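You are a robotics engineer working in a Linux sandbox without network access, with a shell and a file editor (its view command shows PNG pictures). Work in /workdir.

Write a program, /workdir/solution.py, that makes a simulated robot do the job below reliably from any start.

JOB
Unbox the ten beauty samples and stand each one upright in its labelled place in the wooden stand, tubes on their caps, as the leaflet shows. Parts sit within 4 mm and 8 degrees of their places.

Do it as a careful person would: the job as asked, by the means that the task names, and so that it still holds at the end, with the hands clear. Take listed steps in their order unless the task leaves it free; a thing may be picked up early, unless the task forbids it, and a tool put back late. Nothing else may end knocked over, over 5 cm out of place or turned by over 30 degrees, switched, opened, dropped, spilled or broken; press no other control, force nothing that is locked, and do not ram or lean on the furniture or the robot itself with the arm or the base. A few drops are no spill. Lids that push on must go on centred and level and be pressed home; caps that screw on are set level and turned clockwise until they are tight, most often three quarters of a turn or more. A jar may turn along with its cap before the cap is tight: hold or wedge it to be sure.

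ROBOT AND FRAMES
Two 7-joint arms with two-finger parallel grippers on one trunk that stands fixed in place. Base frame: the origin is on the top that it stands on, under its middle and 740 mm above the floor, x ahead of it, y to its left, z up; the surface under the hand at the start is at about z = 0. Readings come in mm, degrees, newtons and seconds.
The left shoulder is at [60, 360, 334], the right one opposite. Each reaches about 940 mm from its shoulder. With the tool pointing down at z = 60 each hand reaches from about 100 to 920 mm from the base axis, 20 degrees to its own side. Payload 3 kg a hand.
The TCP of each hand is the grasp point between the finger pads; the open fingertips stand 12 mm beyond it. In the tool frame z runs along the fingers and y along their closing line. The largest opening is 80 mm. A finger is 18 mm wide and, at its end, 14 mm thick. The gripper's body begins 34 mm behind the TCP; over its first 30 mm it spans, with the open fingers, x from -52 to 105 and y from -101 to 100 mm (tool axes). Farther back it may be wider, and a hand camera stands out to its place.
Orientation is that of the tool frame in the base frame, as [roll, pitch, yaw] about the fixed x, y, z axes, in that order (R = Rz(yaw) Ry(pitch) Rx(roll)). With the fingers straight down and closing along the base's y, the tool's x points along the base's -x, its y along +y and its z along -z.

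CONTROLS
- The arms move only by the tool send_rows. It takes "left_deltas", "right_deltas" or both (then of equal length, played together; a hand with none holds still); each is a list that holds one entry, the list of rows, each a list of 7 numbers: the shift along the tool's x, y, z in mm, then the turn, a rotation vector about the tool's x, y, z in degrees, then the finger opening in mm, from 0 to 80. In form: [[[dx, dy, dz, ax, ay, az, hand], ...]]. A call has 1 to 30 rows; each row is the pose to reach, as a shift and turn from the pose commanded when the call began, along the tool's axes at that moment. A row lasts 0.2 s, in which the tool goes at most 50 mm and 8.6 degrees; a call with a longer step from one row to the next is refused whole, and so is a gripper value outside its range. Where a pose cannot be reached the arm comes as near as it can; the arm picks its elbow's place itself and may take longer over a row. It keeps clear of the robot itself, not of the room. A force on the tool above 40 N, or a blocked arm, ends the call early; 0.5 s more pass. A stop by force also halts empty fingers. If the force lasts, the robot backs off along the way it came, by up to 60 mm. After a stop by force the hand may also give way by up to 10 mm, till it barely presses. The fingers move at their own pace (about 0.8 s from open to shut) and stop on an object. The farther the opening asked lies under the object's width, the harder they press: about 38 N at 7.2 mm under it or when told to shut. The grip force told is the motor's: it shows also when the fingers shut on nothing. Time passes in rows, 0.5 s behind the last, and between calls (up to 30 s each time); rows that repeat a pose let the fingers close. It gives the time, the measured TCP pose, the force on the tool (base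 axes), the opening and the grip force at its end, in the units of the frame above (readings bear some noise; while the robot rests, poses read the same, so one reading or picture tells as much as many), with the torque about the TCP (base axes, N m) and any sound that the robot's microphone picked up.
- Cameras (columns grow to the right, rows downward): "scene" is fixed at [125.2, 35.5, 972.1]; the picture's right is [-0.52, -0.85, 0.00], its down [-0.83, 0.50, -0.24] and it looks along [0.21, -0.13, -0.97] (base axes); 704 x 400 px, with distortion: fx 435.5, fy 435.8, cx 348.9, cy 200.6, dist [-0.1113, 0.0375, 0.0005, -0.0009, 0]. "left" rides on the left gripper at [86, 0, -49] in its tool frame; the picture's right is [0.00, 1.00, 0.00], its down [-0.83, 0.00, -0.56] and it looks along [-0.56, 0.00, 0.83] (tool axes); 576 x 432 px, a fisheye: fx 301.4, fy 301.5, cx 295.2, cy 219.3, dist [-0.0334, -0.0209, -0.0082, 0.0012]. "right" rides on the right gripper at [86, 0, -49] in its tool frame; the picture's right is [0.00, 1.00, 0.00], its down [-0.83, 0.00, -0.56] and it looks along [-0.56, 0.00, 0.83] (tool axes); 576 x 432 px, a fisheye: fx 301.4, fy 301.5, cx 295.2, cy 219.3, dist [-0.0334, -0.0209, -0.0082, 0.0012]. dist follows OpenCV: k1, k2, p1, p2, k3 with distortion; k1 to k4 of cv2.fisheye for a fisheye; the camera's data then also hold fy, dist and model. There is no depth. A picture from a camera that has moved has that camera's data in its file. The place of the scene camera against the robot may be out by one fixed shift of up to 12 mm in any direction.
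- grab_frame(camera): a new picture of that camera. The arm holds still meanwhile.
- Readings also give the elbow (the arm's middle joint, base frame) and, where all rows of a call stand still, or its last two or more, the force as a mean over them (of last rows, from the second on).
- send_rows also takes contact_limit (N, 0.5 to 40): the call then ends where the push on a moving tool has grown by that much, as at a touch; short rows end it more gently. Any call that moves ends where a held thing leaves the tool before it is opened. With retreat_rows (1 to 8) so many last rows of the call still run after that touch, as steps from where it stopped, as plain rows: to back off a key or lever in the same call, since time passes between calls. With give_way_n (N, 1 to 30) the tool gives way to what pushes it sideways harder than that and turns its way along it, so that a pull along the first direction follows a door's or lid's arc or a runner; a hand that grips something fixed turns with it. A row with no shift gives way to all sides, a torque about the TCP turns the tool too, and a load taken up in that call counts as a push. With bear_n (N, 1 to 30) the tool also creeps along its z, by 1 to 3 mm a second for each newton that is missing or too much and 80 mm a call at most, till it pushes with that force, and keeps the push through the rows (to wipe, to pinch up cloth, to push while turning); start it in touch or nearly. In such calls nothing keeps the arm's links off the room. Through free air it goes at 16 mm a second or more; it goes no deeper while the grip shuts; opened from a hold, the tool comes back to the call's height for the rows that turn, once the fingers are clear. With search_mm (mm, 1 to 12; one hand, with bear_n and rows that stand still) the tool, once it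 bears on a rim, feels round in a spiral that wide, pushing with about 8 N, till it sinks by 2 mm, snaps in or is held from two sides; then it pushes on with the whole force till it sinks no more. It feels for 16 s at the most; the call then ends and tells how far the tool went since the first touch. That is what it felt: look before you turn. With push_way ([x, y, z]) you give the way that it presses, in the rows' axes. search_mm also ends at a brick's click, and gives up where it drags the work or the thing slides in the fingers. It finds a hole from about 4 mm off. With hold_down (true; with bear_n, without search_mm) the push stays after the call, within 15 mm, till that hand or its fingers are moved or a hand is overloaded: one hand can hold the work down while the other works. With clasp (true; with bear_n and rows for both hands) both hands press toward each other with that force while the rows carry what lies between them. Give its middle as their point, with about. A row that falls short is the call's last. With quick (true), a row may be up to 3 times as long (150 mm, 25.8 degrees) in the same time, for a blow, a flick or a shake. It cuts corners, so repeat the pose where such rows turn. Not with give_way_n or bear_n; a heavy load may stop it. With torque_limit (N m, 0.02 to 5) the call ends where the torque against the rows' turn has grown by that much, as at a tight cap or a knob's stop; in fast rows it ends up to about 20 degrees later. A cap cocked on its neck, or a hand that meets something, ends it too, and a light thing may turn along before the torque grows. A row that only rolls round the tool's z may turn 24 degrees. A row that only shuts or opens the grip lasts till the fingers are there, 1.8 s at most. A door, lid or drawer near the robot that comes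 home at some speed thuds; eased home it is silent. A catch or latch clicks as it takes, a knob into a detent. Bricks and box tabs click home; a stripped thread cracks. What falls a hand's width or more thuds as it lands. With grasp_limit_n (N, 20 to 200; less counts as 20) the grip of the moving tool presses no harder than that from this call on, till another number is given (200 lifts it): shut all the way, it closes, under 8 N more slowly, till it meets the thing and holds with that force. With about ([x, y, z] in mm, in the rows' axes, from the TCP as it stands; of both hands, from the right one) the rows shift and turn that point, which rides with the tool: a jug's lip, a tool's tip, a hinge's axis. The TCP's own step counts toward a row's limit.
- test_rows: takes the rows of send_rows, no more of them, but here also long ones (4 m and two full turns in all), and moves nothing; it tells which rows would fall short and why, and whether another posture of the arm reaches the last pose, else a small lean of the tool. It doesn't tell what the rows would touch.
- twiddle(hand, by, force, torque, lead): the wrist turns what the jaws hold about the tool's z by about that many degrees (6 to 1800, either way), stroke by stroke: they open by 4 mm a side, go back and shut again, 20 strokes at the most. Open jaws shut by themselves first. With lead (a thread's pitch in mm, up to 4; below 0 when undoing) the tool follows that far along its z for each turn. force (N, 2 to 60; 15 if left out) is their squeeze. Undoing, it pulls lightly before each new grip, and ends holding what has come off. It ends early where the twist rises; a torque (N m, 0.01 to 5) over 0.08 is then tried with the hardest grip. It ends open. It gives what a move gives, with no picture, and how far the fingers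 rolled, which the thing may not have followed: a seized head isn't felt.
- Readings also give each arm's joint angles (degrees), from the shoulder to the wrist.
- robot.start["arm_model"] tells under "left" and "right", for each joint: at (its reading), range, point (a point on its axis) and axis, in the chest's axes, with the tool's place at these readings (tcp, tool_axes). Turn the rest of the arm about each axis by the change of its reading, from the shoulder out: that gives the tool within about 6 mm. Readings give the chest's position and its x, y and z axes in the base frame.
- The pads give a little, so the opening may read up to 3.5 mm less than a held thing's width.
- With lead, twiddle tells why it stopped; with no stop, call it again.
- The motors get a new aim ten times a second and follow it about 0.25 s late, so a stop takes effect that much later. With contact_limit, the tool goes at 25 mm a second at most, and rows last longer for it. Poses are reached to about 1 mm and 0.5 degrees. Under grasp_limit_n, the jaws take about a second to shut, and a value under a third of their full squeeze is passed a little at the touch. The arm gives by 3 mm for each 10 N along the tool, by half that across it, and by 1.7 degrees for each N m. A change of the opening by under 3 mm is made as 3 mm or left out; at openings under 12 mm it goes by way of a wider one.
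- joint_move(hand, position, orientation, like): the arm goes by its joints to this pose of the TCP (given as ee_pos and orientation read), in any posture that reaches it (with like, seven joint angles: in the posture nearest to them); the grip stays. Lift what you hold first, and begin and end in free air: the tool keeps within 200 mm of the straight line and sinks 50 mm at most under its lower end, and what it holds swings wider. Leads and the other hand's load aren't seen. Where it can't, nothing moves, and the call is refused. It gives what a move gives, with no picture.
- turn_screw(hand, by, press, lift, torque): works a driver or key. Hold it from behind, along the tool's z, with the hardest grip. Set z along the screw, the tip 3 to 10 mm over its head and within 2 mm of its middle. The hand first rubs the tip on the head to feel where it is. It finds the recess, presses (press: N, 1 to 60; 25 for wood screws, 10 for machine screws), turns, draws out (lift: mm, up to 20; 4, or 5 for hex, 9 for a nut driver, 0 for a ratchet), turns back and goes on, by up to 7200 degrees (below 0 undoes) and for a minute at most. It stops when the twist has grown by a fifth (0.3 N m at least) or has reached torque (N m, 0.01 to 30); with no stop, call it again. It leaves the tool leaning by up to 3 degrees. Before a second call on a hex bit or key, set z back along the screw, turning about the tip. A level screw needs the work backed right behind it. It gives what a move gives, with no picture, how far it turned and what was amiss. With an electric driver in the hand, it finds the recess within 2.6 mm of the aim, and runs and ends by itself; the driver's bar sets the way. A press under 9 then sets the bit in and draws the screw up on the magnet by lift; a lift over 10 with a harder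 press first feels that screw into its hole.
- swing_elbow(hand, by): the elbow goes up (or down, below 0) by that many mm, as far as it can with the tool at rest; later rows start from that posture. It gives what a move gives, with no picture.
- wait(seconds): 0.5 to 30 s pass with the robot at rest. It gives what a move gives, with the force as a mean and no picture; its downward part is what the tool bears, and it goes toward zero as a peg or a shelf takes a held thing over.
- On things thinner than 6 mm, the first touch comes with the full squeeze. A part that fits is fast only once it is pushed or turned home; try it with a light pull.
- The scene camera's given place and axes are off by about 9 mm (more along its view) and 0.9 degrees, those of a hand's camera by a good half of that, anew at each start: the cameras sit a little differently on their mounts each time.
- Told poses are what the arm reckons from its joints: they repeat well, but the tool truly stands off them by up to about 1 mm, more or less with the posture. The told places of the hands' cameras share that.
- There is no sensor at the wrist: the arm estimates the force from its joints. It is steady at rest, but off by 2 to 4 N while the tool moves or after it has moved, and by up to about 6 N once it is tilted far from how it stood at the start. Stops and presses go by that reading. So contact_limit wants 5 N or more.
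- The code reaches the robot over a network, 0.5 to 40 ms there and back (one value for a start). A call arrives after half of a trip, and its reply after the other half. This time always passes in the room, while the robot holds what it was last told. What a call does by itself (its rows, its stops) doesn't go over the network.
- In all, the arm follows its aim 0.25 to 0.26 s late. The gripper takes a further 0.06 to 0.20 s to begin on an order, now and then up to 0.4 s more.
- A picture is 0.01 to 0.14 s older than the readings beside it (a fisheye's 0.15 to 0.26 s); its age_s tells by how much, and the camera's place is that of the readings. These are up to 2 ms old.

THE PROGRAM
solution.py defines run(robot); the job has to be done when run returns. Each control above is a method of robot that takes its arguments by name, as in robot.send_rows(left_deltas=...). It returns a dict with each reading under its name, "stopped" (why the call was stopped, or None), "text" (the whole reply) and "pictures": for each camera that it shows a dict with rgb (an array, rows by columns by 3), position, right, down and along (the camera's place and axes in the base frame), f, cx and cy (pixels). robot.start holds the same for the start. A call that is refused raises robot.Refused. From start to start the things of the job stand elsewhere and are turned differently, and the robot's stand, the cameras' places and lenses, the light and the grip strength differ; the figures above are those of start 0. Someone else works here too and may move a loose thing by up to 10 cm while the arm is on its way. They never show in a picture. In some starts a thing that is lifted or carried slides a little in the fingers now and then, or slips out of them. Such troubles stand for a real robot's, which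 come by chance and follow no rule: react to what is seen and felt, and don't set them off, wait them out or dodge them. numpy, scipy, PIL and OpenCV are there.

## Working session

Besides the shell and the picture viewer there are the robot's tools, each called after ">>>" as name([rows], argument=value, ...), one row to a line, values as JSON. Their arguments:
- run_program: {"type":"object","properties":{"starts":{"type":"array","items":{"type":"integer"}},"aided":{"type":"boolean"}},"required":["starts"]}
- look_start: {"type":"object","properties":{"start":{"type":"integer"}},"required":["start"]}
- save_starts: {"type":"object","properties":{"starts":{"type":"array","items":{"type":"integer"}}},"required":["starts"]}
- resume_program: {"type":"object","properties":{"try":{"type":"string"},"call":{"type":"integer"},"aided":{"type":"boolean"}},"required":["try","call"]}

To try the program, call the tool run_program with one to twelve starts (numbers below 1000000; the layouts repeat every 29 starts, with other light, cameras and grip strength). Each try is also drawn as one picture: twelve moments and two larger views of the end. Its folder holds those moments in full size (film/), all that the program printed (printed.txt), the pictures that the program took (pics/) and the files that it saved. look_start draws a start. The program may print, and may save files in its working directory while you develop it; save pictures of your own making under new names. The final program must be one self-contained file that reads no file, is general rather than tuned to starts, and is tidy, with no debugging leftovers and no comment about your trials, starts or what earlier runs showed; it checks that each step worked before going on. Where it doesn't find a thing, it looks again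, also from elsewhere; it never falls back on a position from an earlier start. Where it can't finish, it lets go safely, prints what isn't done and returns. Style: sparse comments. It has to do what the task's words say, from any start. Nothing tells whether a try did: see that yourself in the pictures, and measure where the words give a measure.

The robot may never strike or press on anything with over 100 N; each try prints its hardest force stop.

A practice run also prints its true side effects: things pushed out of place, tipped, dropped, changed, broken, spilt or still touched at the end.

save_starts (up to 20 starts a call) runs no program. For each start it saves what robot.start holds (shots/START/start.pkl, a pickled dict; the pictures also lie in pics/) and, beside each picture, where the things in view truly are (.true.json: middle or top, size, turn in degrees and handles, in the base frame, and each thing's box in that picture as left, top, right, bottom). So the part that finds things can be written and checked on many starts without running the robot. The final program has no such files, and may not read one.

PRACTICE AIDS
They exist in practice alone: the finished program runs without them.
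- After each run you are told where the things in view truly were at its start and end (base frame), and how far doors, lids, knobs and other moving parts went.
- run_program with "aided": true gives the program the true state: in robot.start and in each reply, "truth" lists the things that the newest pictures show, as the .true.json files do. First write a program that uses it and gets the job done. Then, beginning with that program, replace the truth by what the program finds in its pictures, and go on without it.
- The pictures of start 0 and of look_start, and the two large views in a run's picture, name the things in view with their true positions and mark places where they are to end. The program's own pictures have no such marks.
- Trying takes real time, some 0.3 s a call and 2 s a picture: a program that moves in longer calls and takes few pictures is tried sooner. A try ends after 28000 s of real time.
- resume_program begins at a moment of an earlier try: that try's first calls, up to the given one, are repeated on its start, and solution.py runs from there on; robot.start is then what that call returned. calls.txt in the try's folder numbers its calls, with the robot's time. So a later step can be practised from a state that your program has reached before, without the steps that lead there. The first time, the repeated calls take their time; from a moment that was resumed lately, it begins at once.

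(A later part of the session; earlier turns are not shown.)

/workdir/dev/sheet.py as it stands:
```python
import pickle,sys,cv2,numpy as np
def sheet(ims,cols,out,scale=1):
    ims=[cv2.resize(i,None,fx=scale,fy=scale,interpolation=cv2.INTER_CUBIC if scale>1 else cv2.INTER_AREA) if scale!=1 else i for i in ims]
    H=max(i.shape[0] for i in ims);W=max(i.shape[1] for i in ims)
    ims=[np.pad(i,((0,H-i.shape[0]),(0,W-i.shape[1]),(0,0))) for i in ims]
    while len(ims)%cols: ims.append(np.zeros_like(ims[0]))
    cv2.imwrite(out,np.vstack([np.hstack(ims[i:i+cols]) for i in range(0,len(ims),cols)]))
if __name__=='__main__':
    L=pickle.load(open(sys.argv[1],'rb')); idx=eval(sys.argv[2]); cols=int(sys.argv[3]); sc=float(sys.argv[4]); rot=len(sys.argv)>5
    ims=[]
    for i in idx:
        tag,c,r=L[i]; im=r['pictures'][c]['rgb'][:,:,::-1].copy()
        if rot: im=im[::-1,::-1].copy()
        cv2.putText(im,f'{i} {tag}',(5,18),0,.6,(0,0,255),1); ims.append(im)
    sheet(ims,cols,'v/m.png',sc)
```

View /workdir/v/m1.png

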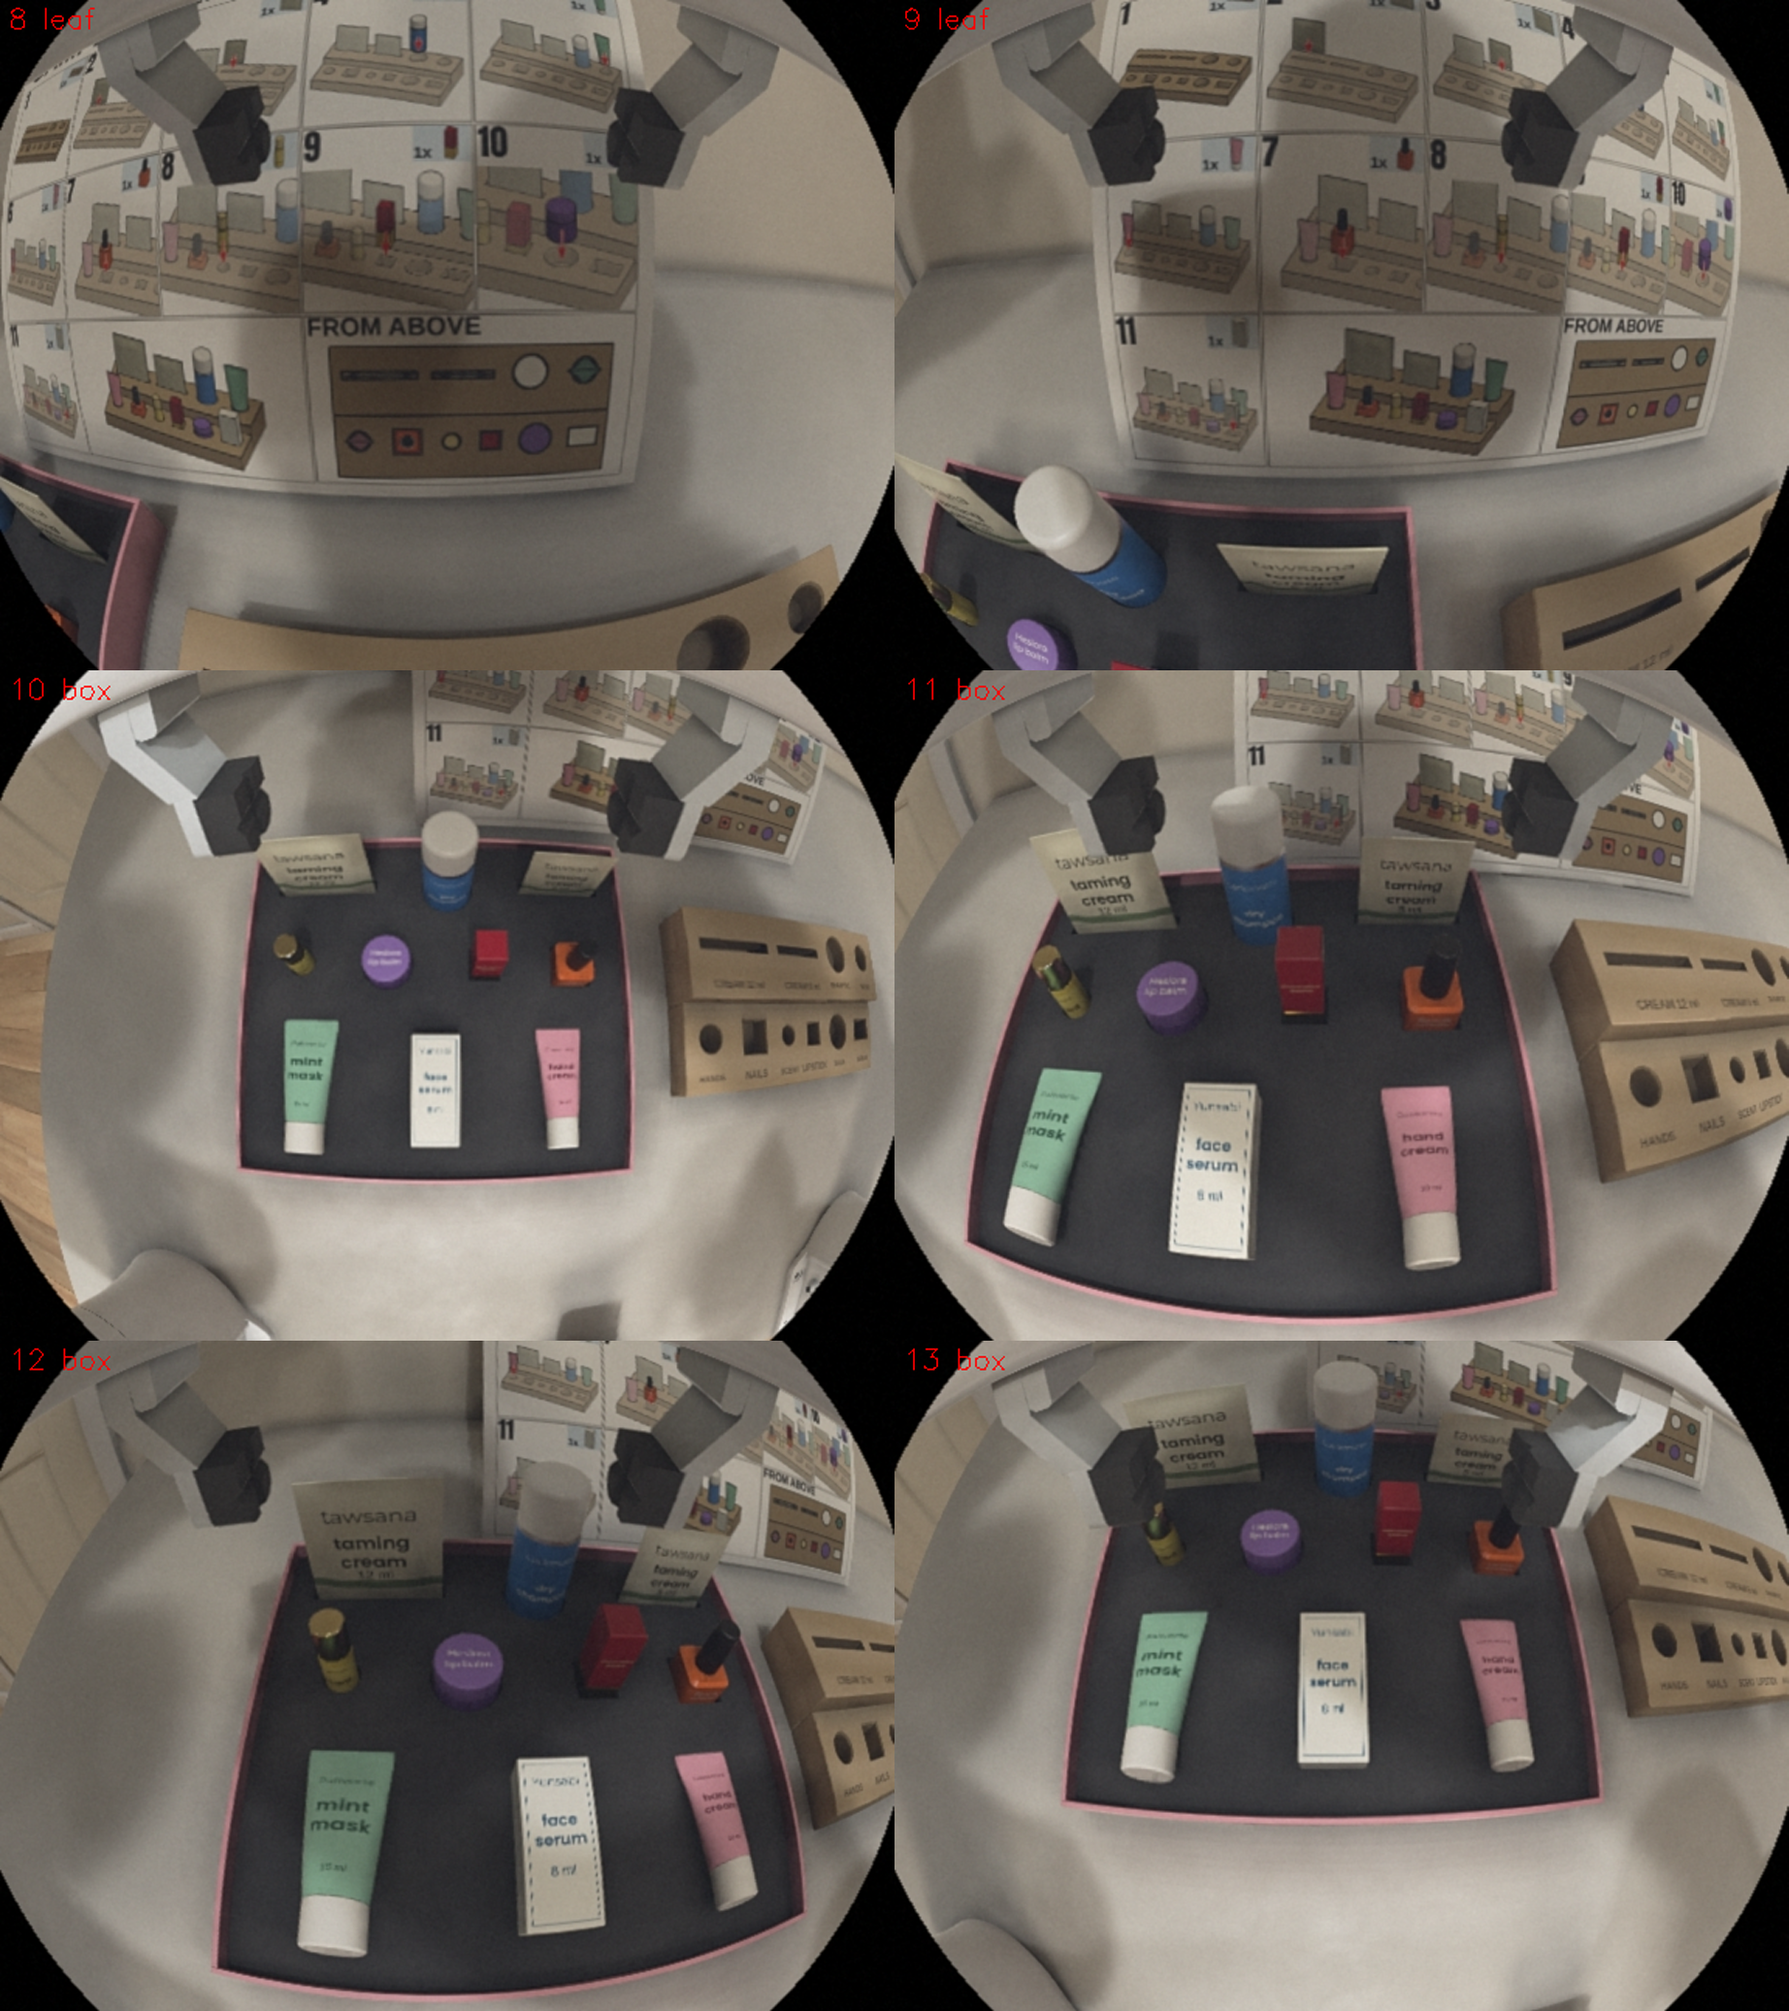

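View /workdir/v/m.png

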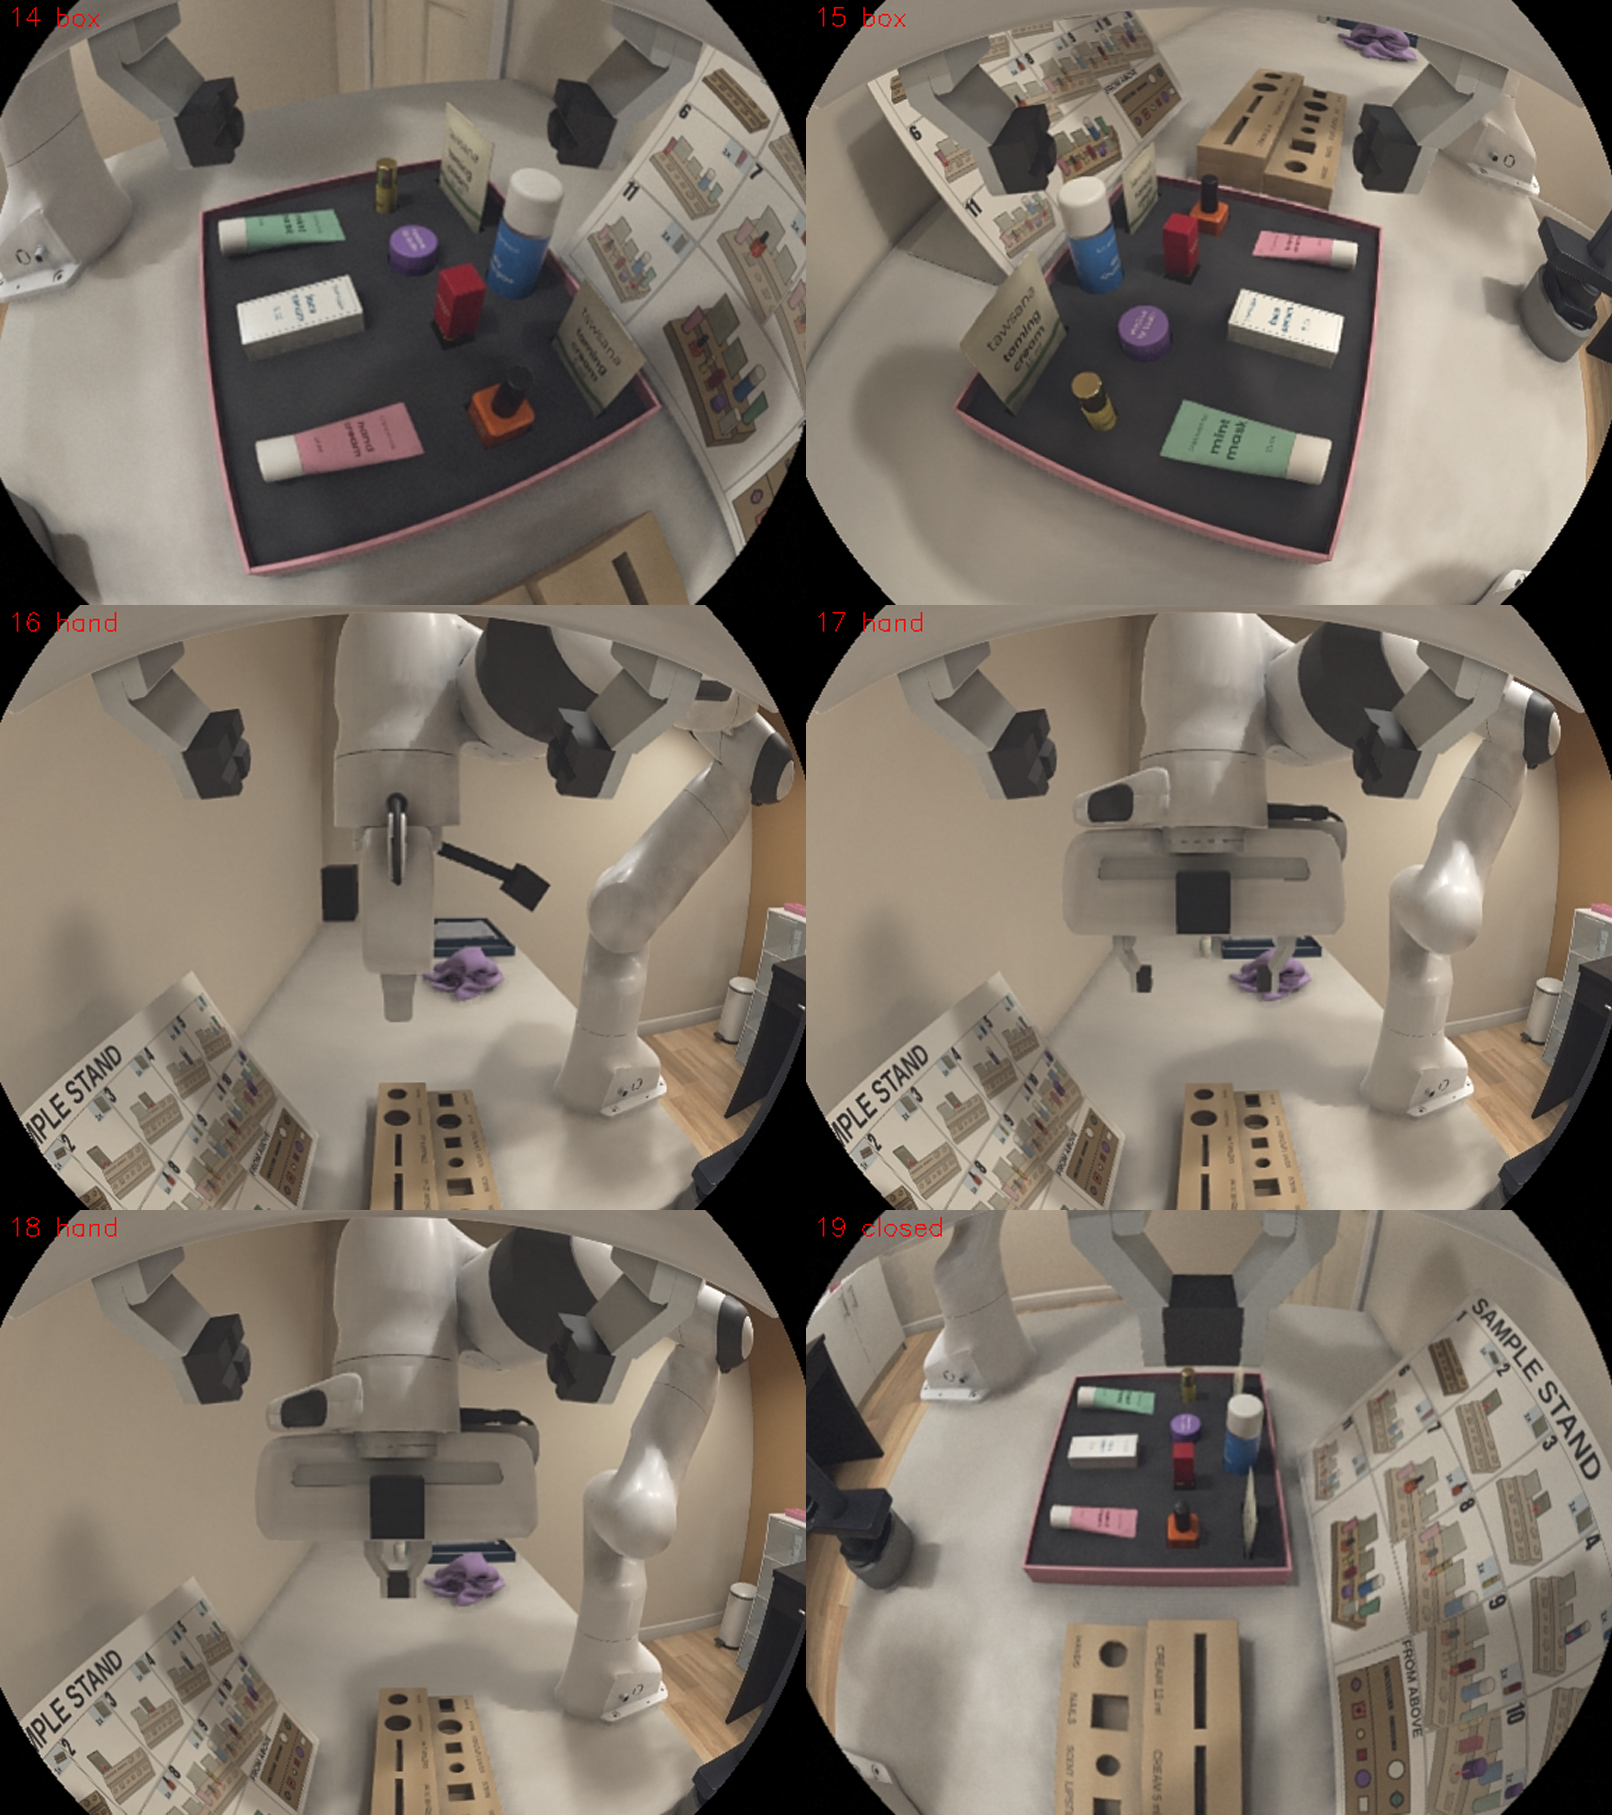

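```bash
cd /workdir; cat > dev/cam.py <<'EOF'
import numpy as np, cv2, pickle
from scipy.spatial.transform import Rotation as Rot
class V:
    def __init__(s,p):
        s.rgb=p['rgb']; s.C0=np.array(p['position'],float); R=np.array([p['right'],p['down'],p['along']],float).T
        u,_,vt=np.linalg.svd(R); s.R0=u@vt; s.f=np.array([p['f'],p['fy']]); s.c=np.array([p['cx'],p['cy']]); s.k=np.array(p['dist']); s.set(np.zeros(6)); s.fs=1; s.dc=np.zeros(2)
        s.im=s.rgb.astype(np.float32)
    def set(s,d): s.R=s.R0@Rot.from_rotvec(d[3:6],degrees=True).as_matrix(); s.C=s.C0+s.R0@d[:3]
    def proj(s,P):
        q=(P-s.C)@s.R; r=np.hypot(q[...,0],q[...,1])+1e-9; t=np.arctan2(r,q[...,2]); t2=t*t; k=s.k
        td=t*(1+t2*(k[0]+t2*(k[1]+t2*(k[2]+t2*k[3]))))
        return q[...,:2]*(td/r)[...,None]*s.f*s.fs+s.c+s.dc
    def ray(s,uv):
        m=(np.asarray(uv,float)-s.c-s.dc)/s.f/s.fs; td=np.linalg.norm(m,axis=-1)+1e-12; t=td.copy(); k=s.k
        for _ in range(20):
            t2=t*t; t=td/(1+t2*(k[0]+t2*(k[1]+t2*(k[2]+t2*k[3]))))
        return np.concatenate([m*(np.sin(t)/td)[...,None],np.cos(t)[...,None]],-1)@s.R.T
    def samp(s,uv,im=None):
        im=s.im if im is None else im
        uv=uv.astype(np.float32); return cv2.remap(im,uv[...,0],uv[...,1],cv2.INTER_CUBIC)
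    def plane(s,o,a,b,ra,rb,res):
        A,Bb=np.meshgrid(np.arange(ra[0],ra[1],res),np.arange(rb[0],rb[1],res))
        P=np.array(o)+A[...,None]*np.array(a)+Bb[...,None]*np.array(b)
        return np.clip(s.samp(s.proj(P)),0,255).astype(np.uint8)[:,:,::-1].copy()
def load(f):
    L=pickle.load(open(f,'rb')); return [V(r['pictures'][c]) for t,c,r in L],L
def grid(im,ra,rb,res,step=10,flipb=False):
    for a in range(int(np.ceil(ra[0]/step))*step,int(ra[1]),step):
        x=int(round((a-ra[0])/res)); cv2.line(im,(x,0),(x,6),(0,0,255),1); cv2.line(im,(x,im.shape[0]-6),(x,im.shape[0]),(0,0,255),1)
        if a%(2*step)==0: cv2.putText(im,str(a),(x-10,18),0,.4,(0,0,255),1)
        for b in range(int(np.ceil(rb[0]/step))*step,int(rb[1]),step):
            y=int(round((b-rb[0])/res)); cv2.circle(im,(x,y),1,(0,255,255),-1)
    for b in range(int(np.ceil(rb[0]/step))*step,int(rb[1]),step):
        y=int(round((b-rb[0])/res)); cv2.putText(im,str(b),(0,y+4),0,.4,(0,0,255),1)
    return im
EOF
cd dev; python3 -c "
from cam import *
Vs,L=load('../runs/004_start2/log.pkl')
ims=[]
for i,z in ((1,46),(1,28)):
    im=Vs[i].plane([356,-220,z],[0,-1,0],[-1,0,0],(-160,160),(-85,85),.25); ims.append(grid(im,(-160,160),(-85,85),.25))
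cv2.imwrite('../v/m.png',np.vstack(ims))
"
```

```text
(no output)
```

View /workdir/v/m.png

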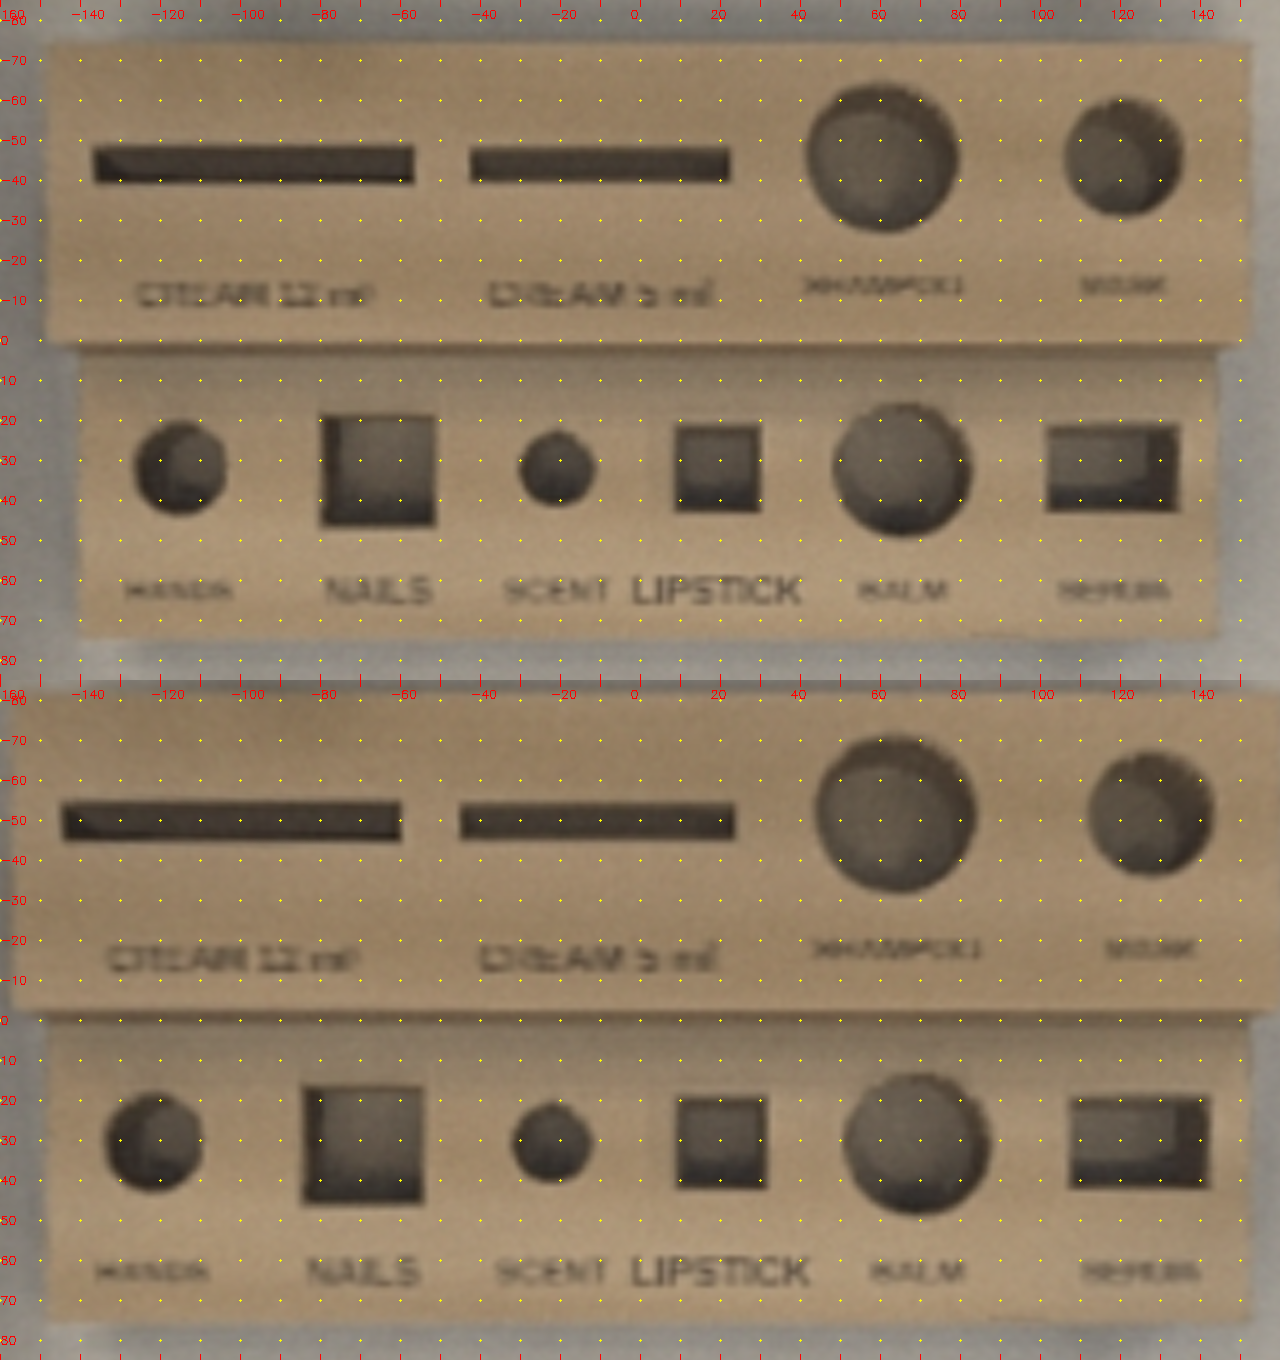

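```bash
cd /workdir/dev; cat > ba0.py <<'EOF'
from cam import *
from scipy.optimize import least_squares
Vs,L=load('../runs/004_start2/log.pkl')
use=[0,1,2,3,4,5,6,7]
H0=np.array([[45,98.5,9,80],[45,12,8,65],[45,-58.5,38,38],[45,-119,29.5,29.5],[-30,123.5,24.5,24.5],[-30,71.5,30.5,30.5],[-30,24,20,20],[-30,-18.5,22.5,22.5],[-30,-67.5,36.5,36.5],[-30,-123,22.5,34.5]])
rnd=[0,0,1,1,1,0,1,0,1,0]
def model(H,z):
    P=[];T=[]
    for i,(x,y,a,b) in enumerate(H):
        zz=z[0] if i<4 else z[1]
        if rnd[i]:
            t=np.arange(24)*np.pi/12; n=np.c_[np.cos(t),np.sin(t),0*t]; P.append(n*[a/2,b/2,0]+[x,y,zz]); T.append(n)
        else:
            for sx,sy in((1,0),(-1,0),(0,1),(0,-1)):
                m=int(max(3,(H0[i,3] if sx else H0[i,2])/4)); t=np.linspace(-.38,.38,m)
                P.append(np.c_[x+sx*a/2+abs(sy)*t*a,y+sy*b/2+abs(sx)*t*b,0*t+zz]); T.append(np.tile([sx,sy,0],(m,1)))
    t=np.linspace(-1,1,12)
    for sy in(1,-1):
        P.append(np.c_[37+30*t,0*t+sy*150,0*t+z[0]]);T.append(np.tile([0,-sy,0],(12,1)))
        P.append(np.c_[-40+28*t,0*t+sy*150,0*t+z[1]]);T.append(np.tile([0,-sy,0],(12,1)))
    P.append(np.c_[75+0*t,140*t,0*t+z[0]]);T.append(np.tile([-1,0,0],(12,1)))
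    return np.vstack(P),np.vstack(T).astype(float)
def unpack(x): return x[:6],x[6:9],x[9:49].reshape(10,4),x[49:51],x[51:54],x[54:].reshape(-1,6)
def pts(x):
    d,s,H,z,k,pv=unpack(x); P,T=model(H,z); R=Rot.from_euler('z',s[2],degrees=True).as_matrix(); P=P@R.T+[356+s[0],-220+s[1],0]; T=T@R.T
    out=[]
    for j,i in enumerate(use):
        v=Vs[i]; v.set(d+pv[j]); v.fs=1+k[0]/100; v.dc=k[1:]; out.append((v.proj(P),v.proj(P+.1*np.cross(T,[0,0,1])),v.proj(P+.1*T)))
    return out
x=np.r_[np.zeros(9),H0.ravel(),46,28,0,0,0,np.zeros(6*len(use))]
for it,rad in enumerate((7,5,3,2,2)):
    M=[]
    for i,(u,ut,un) in zip(use,pts(x)):
        v=Vs[i]; t=ut-u; n=np.c_[t[:,1],-t[:,0]]; n/=np.linalg.norm(n,axis=1)[:,None]; n*=np.sign(((un-u)*n).sum(1))[:,None]
        s=np.arange(-rad-1,rad+1.01,.25); ch=cv2.GaussianBlur(v.im[...,0]-.6*v.im[...,2],(0,0),.6)
        pr=v.samp(u[:,None]+s[None,:,None]*n[:,None],ch); g=pr[:,4:]-pr[:,:-4]; ss=s[2:-2]
        k=np.clip(g.argmax(1),1,g.shape[1]-2); a,b,c=[g[np.arange(len(g)),k+o] for o in(-1,0,1)]
        off=ss[k]+.25*np.clip(.5*(a-c)/(a-2*b+c-1e-6),-1,1); ok=(b>4)&(u[:,0]>5)&(u[:,0]<570)&(u[:,1]>5)&(u[:,1]<290)&(abs(off)<rad)
        M.append((u+off[:,None]*n,n,ok))
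    def res(x):
        d,s,H,z,k,pv=unpack(x)
        r=[(((u-m)*n).sum(1))[ok]/.3 for (u,_,_),(m,n,ok) in zip(pts(x),M)]
        return np.concatenate(r+[(pv/[.3,.3,.3,.05,.05,.05]).ravel(),d/[5,5,5,.5,.5,.5],k/[.5,2,2],(H-H0).ravel()/(.1 if it<2 else 10),(z-[46,28])/[.05,3]])
    o=least_squares(res,x,loss='soft_l1'); x=o.x; print(it,np.median(abs(o.fun))*.3)
np.set_printoptions(precision=2,suppress=True)
for a in unpack(x): print(a)
EOF
python3 ba0.py
```

```text
0 0.1790956559541674
1 0.164234575028749
2 0.1609022086848342
3 0.16102826980417168
4 0.16266855064527652
[ 1.1  -0.73  2.42  0.03 -0.   -0.09]
[-0.81 -0.85  0.14]
[[  44.81   98.28    9.58   80.19]
 [  44.6    11.88    8.57   65.06]
 [  46.4   -58.36   37.74   37.97]
 [  46.53 -118.63   29.89   29.73]
 [ -29.81  123.45   23.96   25.03]
 [ -30.25   71.14   29.81   31.03]
 [ -29.89   24.     19.04   20.01]
 [ -30.17  -18.13   21.95   23.1 ]
 [ -30.19  -67.4    35.63   36.89]
 [ -30.17 -122.64   21.82   35.02]]
[46.   27.69]
[-0.36  0.21 -0.81]
[[ 0.83  1.14 -0.31 -0.09  0.17  0.02]
 [ 0.18  0.01 -0.4  -0.    0.01  0.  ]
 [-0.2  -0.5   0.07  0.03  0.05 -0.02]
 [-0.31 -0.02 -0.08  0.03 -0.01  0.03]
 [-0.18  0.01  0.92 -0.02 -0.07 -0.02]
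 [ 0.3  -0.1   0.35  0.06 -0.08 -0.01]
 [-0.03 -0.06  0.06 -0.03 -0.01 -0.11]
 [-0.08  0.14 -0.11  0.    0.    0.1 ]]
```

```bash
cd /workdir/dev; python3 -c "
from cam import *
from sheet import sheet
Vs,L=load('../runs/004_start2/log.pkl')
for v in Vs: v.set(np.array([1.1,-.73,2.42,.03,0,-.09]))
Vs[15].set(np.zeros(6))
def side(i,x,y,w,z,res=.2):
    v=Vs[i]; d=np.array([x,y,0])-v.C*[1,1,0]; d/=np.linalg.norm(d); a=np.cross(d,[0,0,1])
    im=v.plane([x,y,0],a,[0,0,-1],(-w,w),(-z[1],-z[0]),res); im=np.clip(im*1.4,0,255).astype(np.uint8)
    return grid(im,(-w,w),(-z[1],-z[0]),res)
ims=[side(14,444,117,30,(0,125)),side(14,384,25,30,(0,125)),side(15,386,225,30,(0,125)),side(14,384,90,30,(0,125)),side(14,384,160,30,(0,125))]
ims2=[]
for i,x,y,z in((13,295,215,36),(13,294,37,34),(13,293,125,44)):
    im=Vs[i].plane([x,y,z],[0,-1,0],[-1,0,0],(-30,30),(-60,65),.2); ims2.append(grid(im,(-30,30),(-60,65),.2))
im=Vs[12].plane([446,210,0],[0,-1,0],[0,0,-1],(-60,60),(-125,0),.2); ims2.append(grid(np.clip(im*1.6,0,255).astype(np.uint8),(-60,60),(-125,0),.2))
cv2.imwrite('../v/m.png',np.vstack([np.hstack(ims),np.hstack(ims2)]))
for v in Vs[16:19]: v.set(np.zeros(6))
a=grid(Vs[16].plane([400,-100,330],[-1,0,0],[0,0,-1],(-80,130),(-160,30),.3),(-80,130),(-160,30),.3)
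b=grid(Vs[17].plane([400,-100,330],[-1,0,0],[0,0,-1],(-130,130),(-160,30),.3),(-130,130),(-160,30),.3)
cv2.imwrite('../v/m1.png',np.hstack([a,b]))
"
```

```text
(no output)
```

View /workdir/v/m.png

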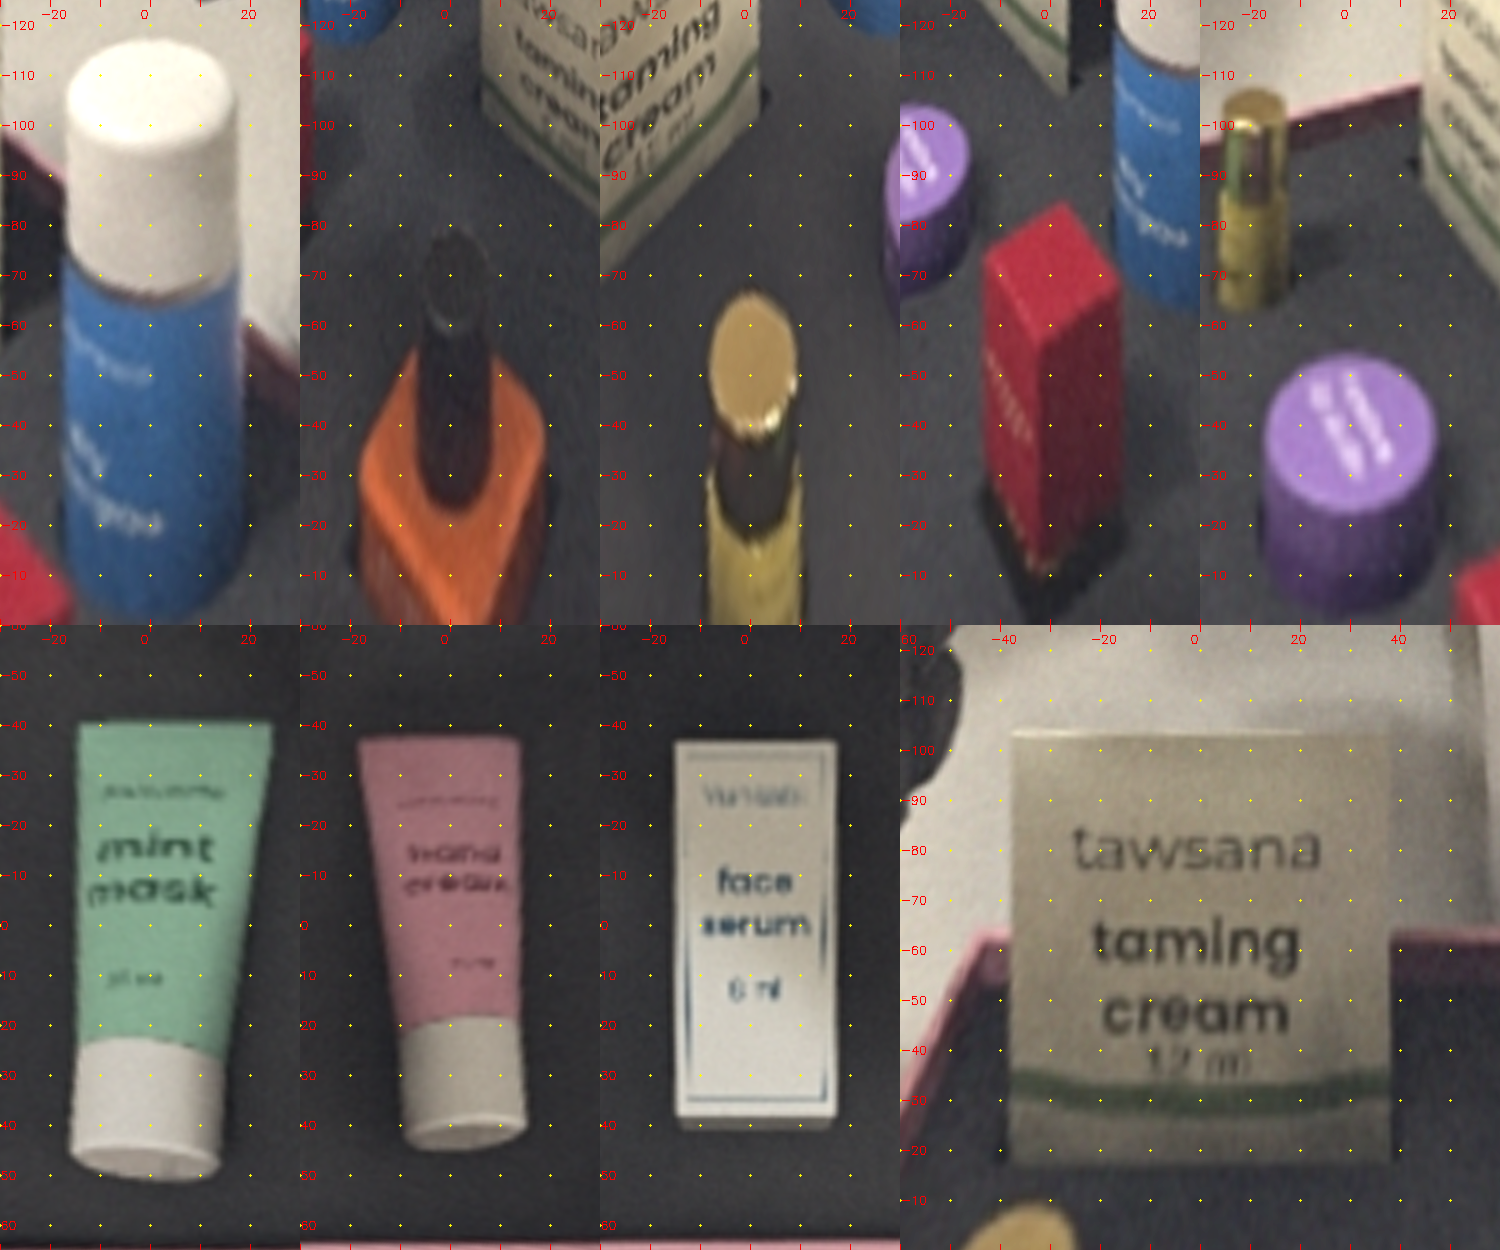

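View /workdir/v/m1.png

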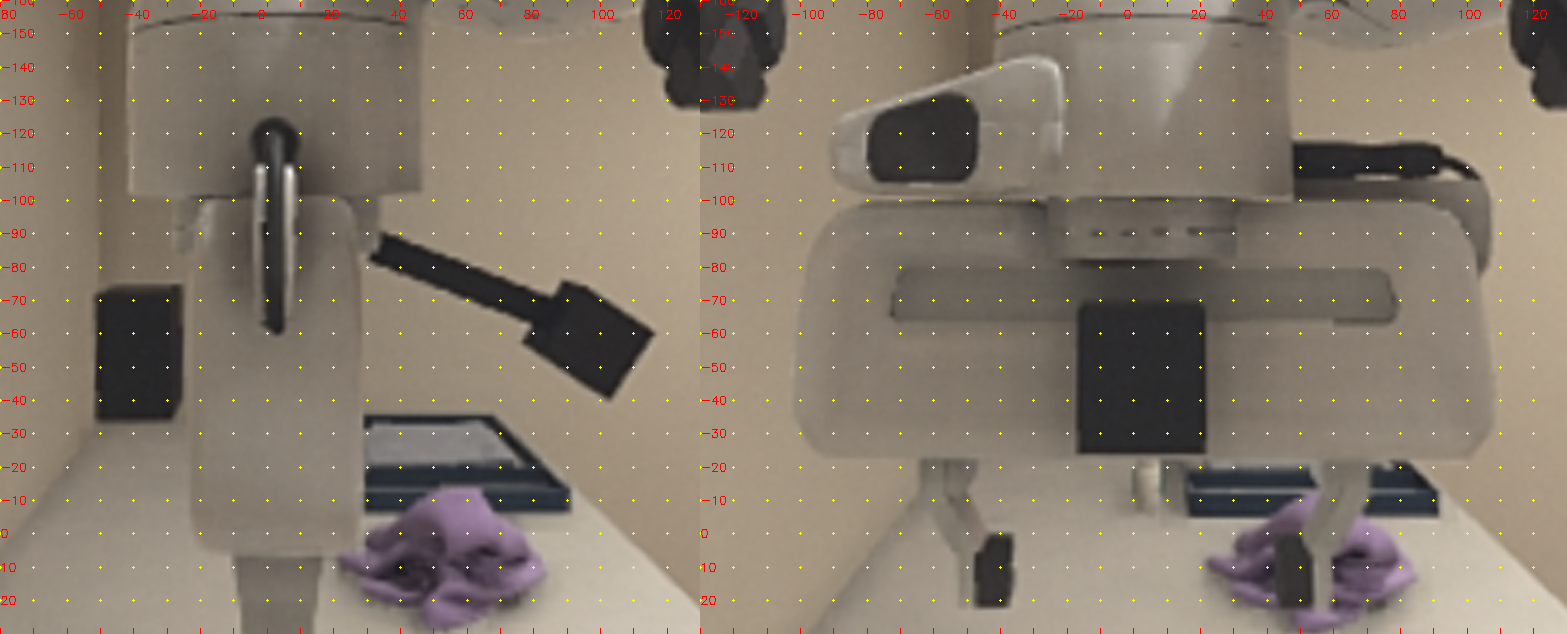

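```bash
cd /workdir && cat > dev/lib1.py <<'EOF'
import numpy as np, pickle, time, os, sys
from scipy.spatial.transform import Rotation as Rot
def rpy(o): return Rot.from_euler('xyz', o, degrees=True).as_matrix()
def rz(a): return Rot.from_euler('z', a, degrees=True).as_matrix()
def ry(a): return Rot.from_euler('y', a, degrees=True).as_matrix()
def rx(a): return Rot.from_euler('x', a, degrees=True).as_matrix()
DOWN = np.diag([-1.,1,-1])
np.set_printoptions(precision=2,suppress=True,linewidth=200)
class B:
    def __init__(s, robot):
        s.r=robot; s.last=robot.start; s.log=[]
        s.op={h:min(80,round(robot.start[h+'_opening'])) for h in ('left','right')}
        s.cmd={h:s.pose(h) for h in s.op}
    def pose(s,h): return np.array(s.last[h+'_ee_pos']), rpy(s.last[h+'_orientation'])
    def move(s,h,p=None,R=None,op=None,step=45,hold=0,**kw):
        if op is not None: s.op[h]=op
        p0,R0=s.cmd[h]
        p=p0 if p is None else np.array(p,float); R=R0 if R is None else R
        d=R0.T@(p-p0); w=Rot.from_matrix(R0.T@R).as_rotvec(degrees=True)
        n=max(1,int(np.ceil(max(np.linalg.norm(d)/step,np.linalg.norm(w)/8))))
        rows=[[*(d*k/n),*(w*k/n),s.op[h]] for k in range(1,n+1)]
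        rows+= [rows[-1]]*hold
        s.last=s.r.send_rows(**{h+'_deltas':[[[float(x) for x in r] for r in rows[:30]]]},**kw)
        p1,R1=s.pose(h)
        s.cmd[h]=(p,R) if not s.last['stopped'] and np.linalg.norm(p1-p)<4 else (p1,R1)
        print(h[0],np.round(p,1),'err',np.round(p1-p,2),np.round(Rot.from_matrix(R1@R.T).as_rotvec(degrees=True),1),s.last['stopped'] or '','q',np.round(s.last[h+'_joint angles']).astype(int),'F',s.last[h+'_force'],'op',s.last[h+'_opening'],s.last[h+'_grip_force'],'t',s.last['t'],{k:v for k,v in s.last.items() if k not in s.r.start and 'allow' not in k} or '')
        return s.last
    def snap(s,c,tag='',name=None):
        r=s.r.grab_frame(camera=c); r['state']={k:v for k,v in s.last.items() if k not in('pictures','truth')}
        s.log.append((tag,c,r)); print('  snap',len(s.log)-1,tag,c,[(t['centre'],t['yaw'],t['tilt'],t['foot_top_z']) for t in r.get('truth',[]) if name and name in t['name']])
        return r
    def save(s,n='log.pkl'): pickle.dump(s.log,open(n,'wb'))
def look(b,h,target,dist,az,el,tag,name=None):
    R=rz(az)@ry(-(el-34.2))@DOWN
    along=R@np.array([-0.562,0,0.827])
    c=np.array(target)-along*dist
    p=c-R@np.array([86,0,-49.])
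    b.move(h,p,R,hold=1); b.snap(h,tag,name)
EOF
cat > dev/e2.py <<'EOF'
def run(robot):
    b=B(robot)
    S=np.array([356,-220,0.])
    b.move('right',[420,-100,330],DOWN)
    b.move('left',[400,400,300],DOWN)
    def job(name,xy,zg,foot,hole,top,yaw,op):
        print('=====',name)
        R=rz(yaw)@DOWN
        b.move('right',[*xy,200],R,op=op)
        b.move('right',[*xy,zg+45],R,hold=1); b.snap('right','pre '+name,name)
        b.move('right',[*xy,zg],R,contact_limit=8)
        b.move('right',op=0,hold=1); b.snap('right','grip '+name,name)
        b.move('right',[*xy,zg+30],R,step=10)
        b.move('right',[*xy,zg+140],R)
        b.move('right',[330,60,zg+140],R,hold=1); b.snap('right','held '+name,name)
        look(b,'left',[330,60,zg+110],190,-90,85,'side '+name,name)
        b.move('left',[400,420,330],DOWN)
        h=S[:2]+hole
        b.move('right',[*h,zg+140],R)
        b.move('right',[*h,zg-foot+top+6],R,hold=1); b.snap('right','hover '+name,name)
        b.move('right',[*h,zg-foot+top-32],R,step=4,contact_limit=6); b.snap('right','in '+name,name)
        b.move('right',op=op,hold=2)
        b.move('right',[*h,200],R,hold=1); b.snap('right','done '+name,name)
    job('large',[446,210],92,4,[45,98.3],46,90,30)
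    job('small',[446,30],72,4,[45,12],46,90,30)
    job('shampoo',[444,117],98,4,[46,-58.5],46,90,55)
    b.save()
EOF
cat dev/lib1.py dev/e2.py > solution.py
```

```text
(no output)
```

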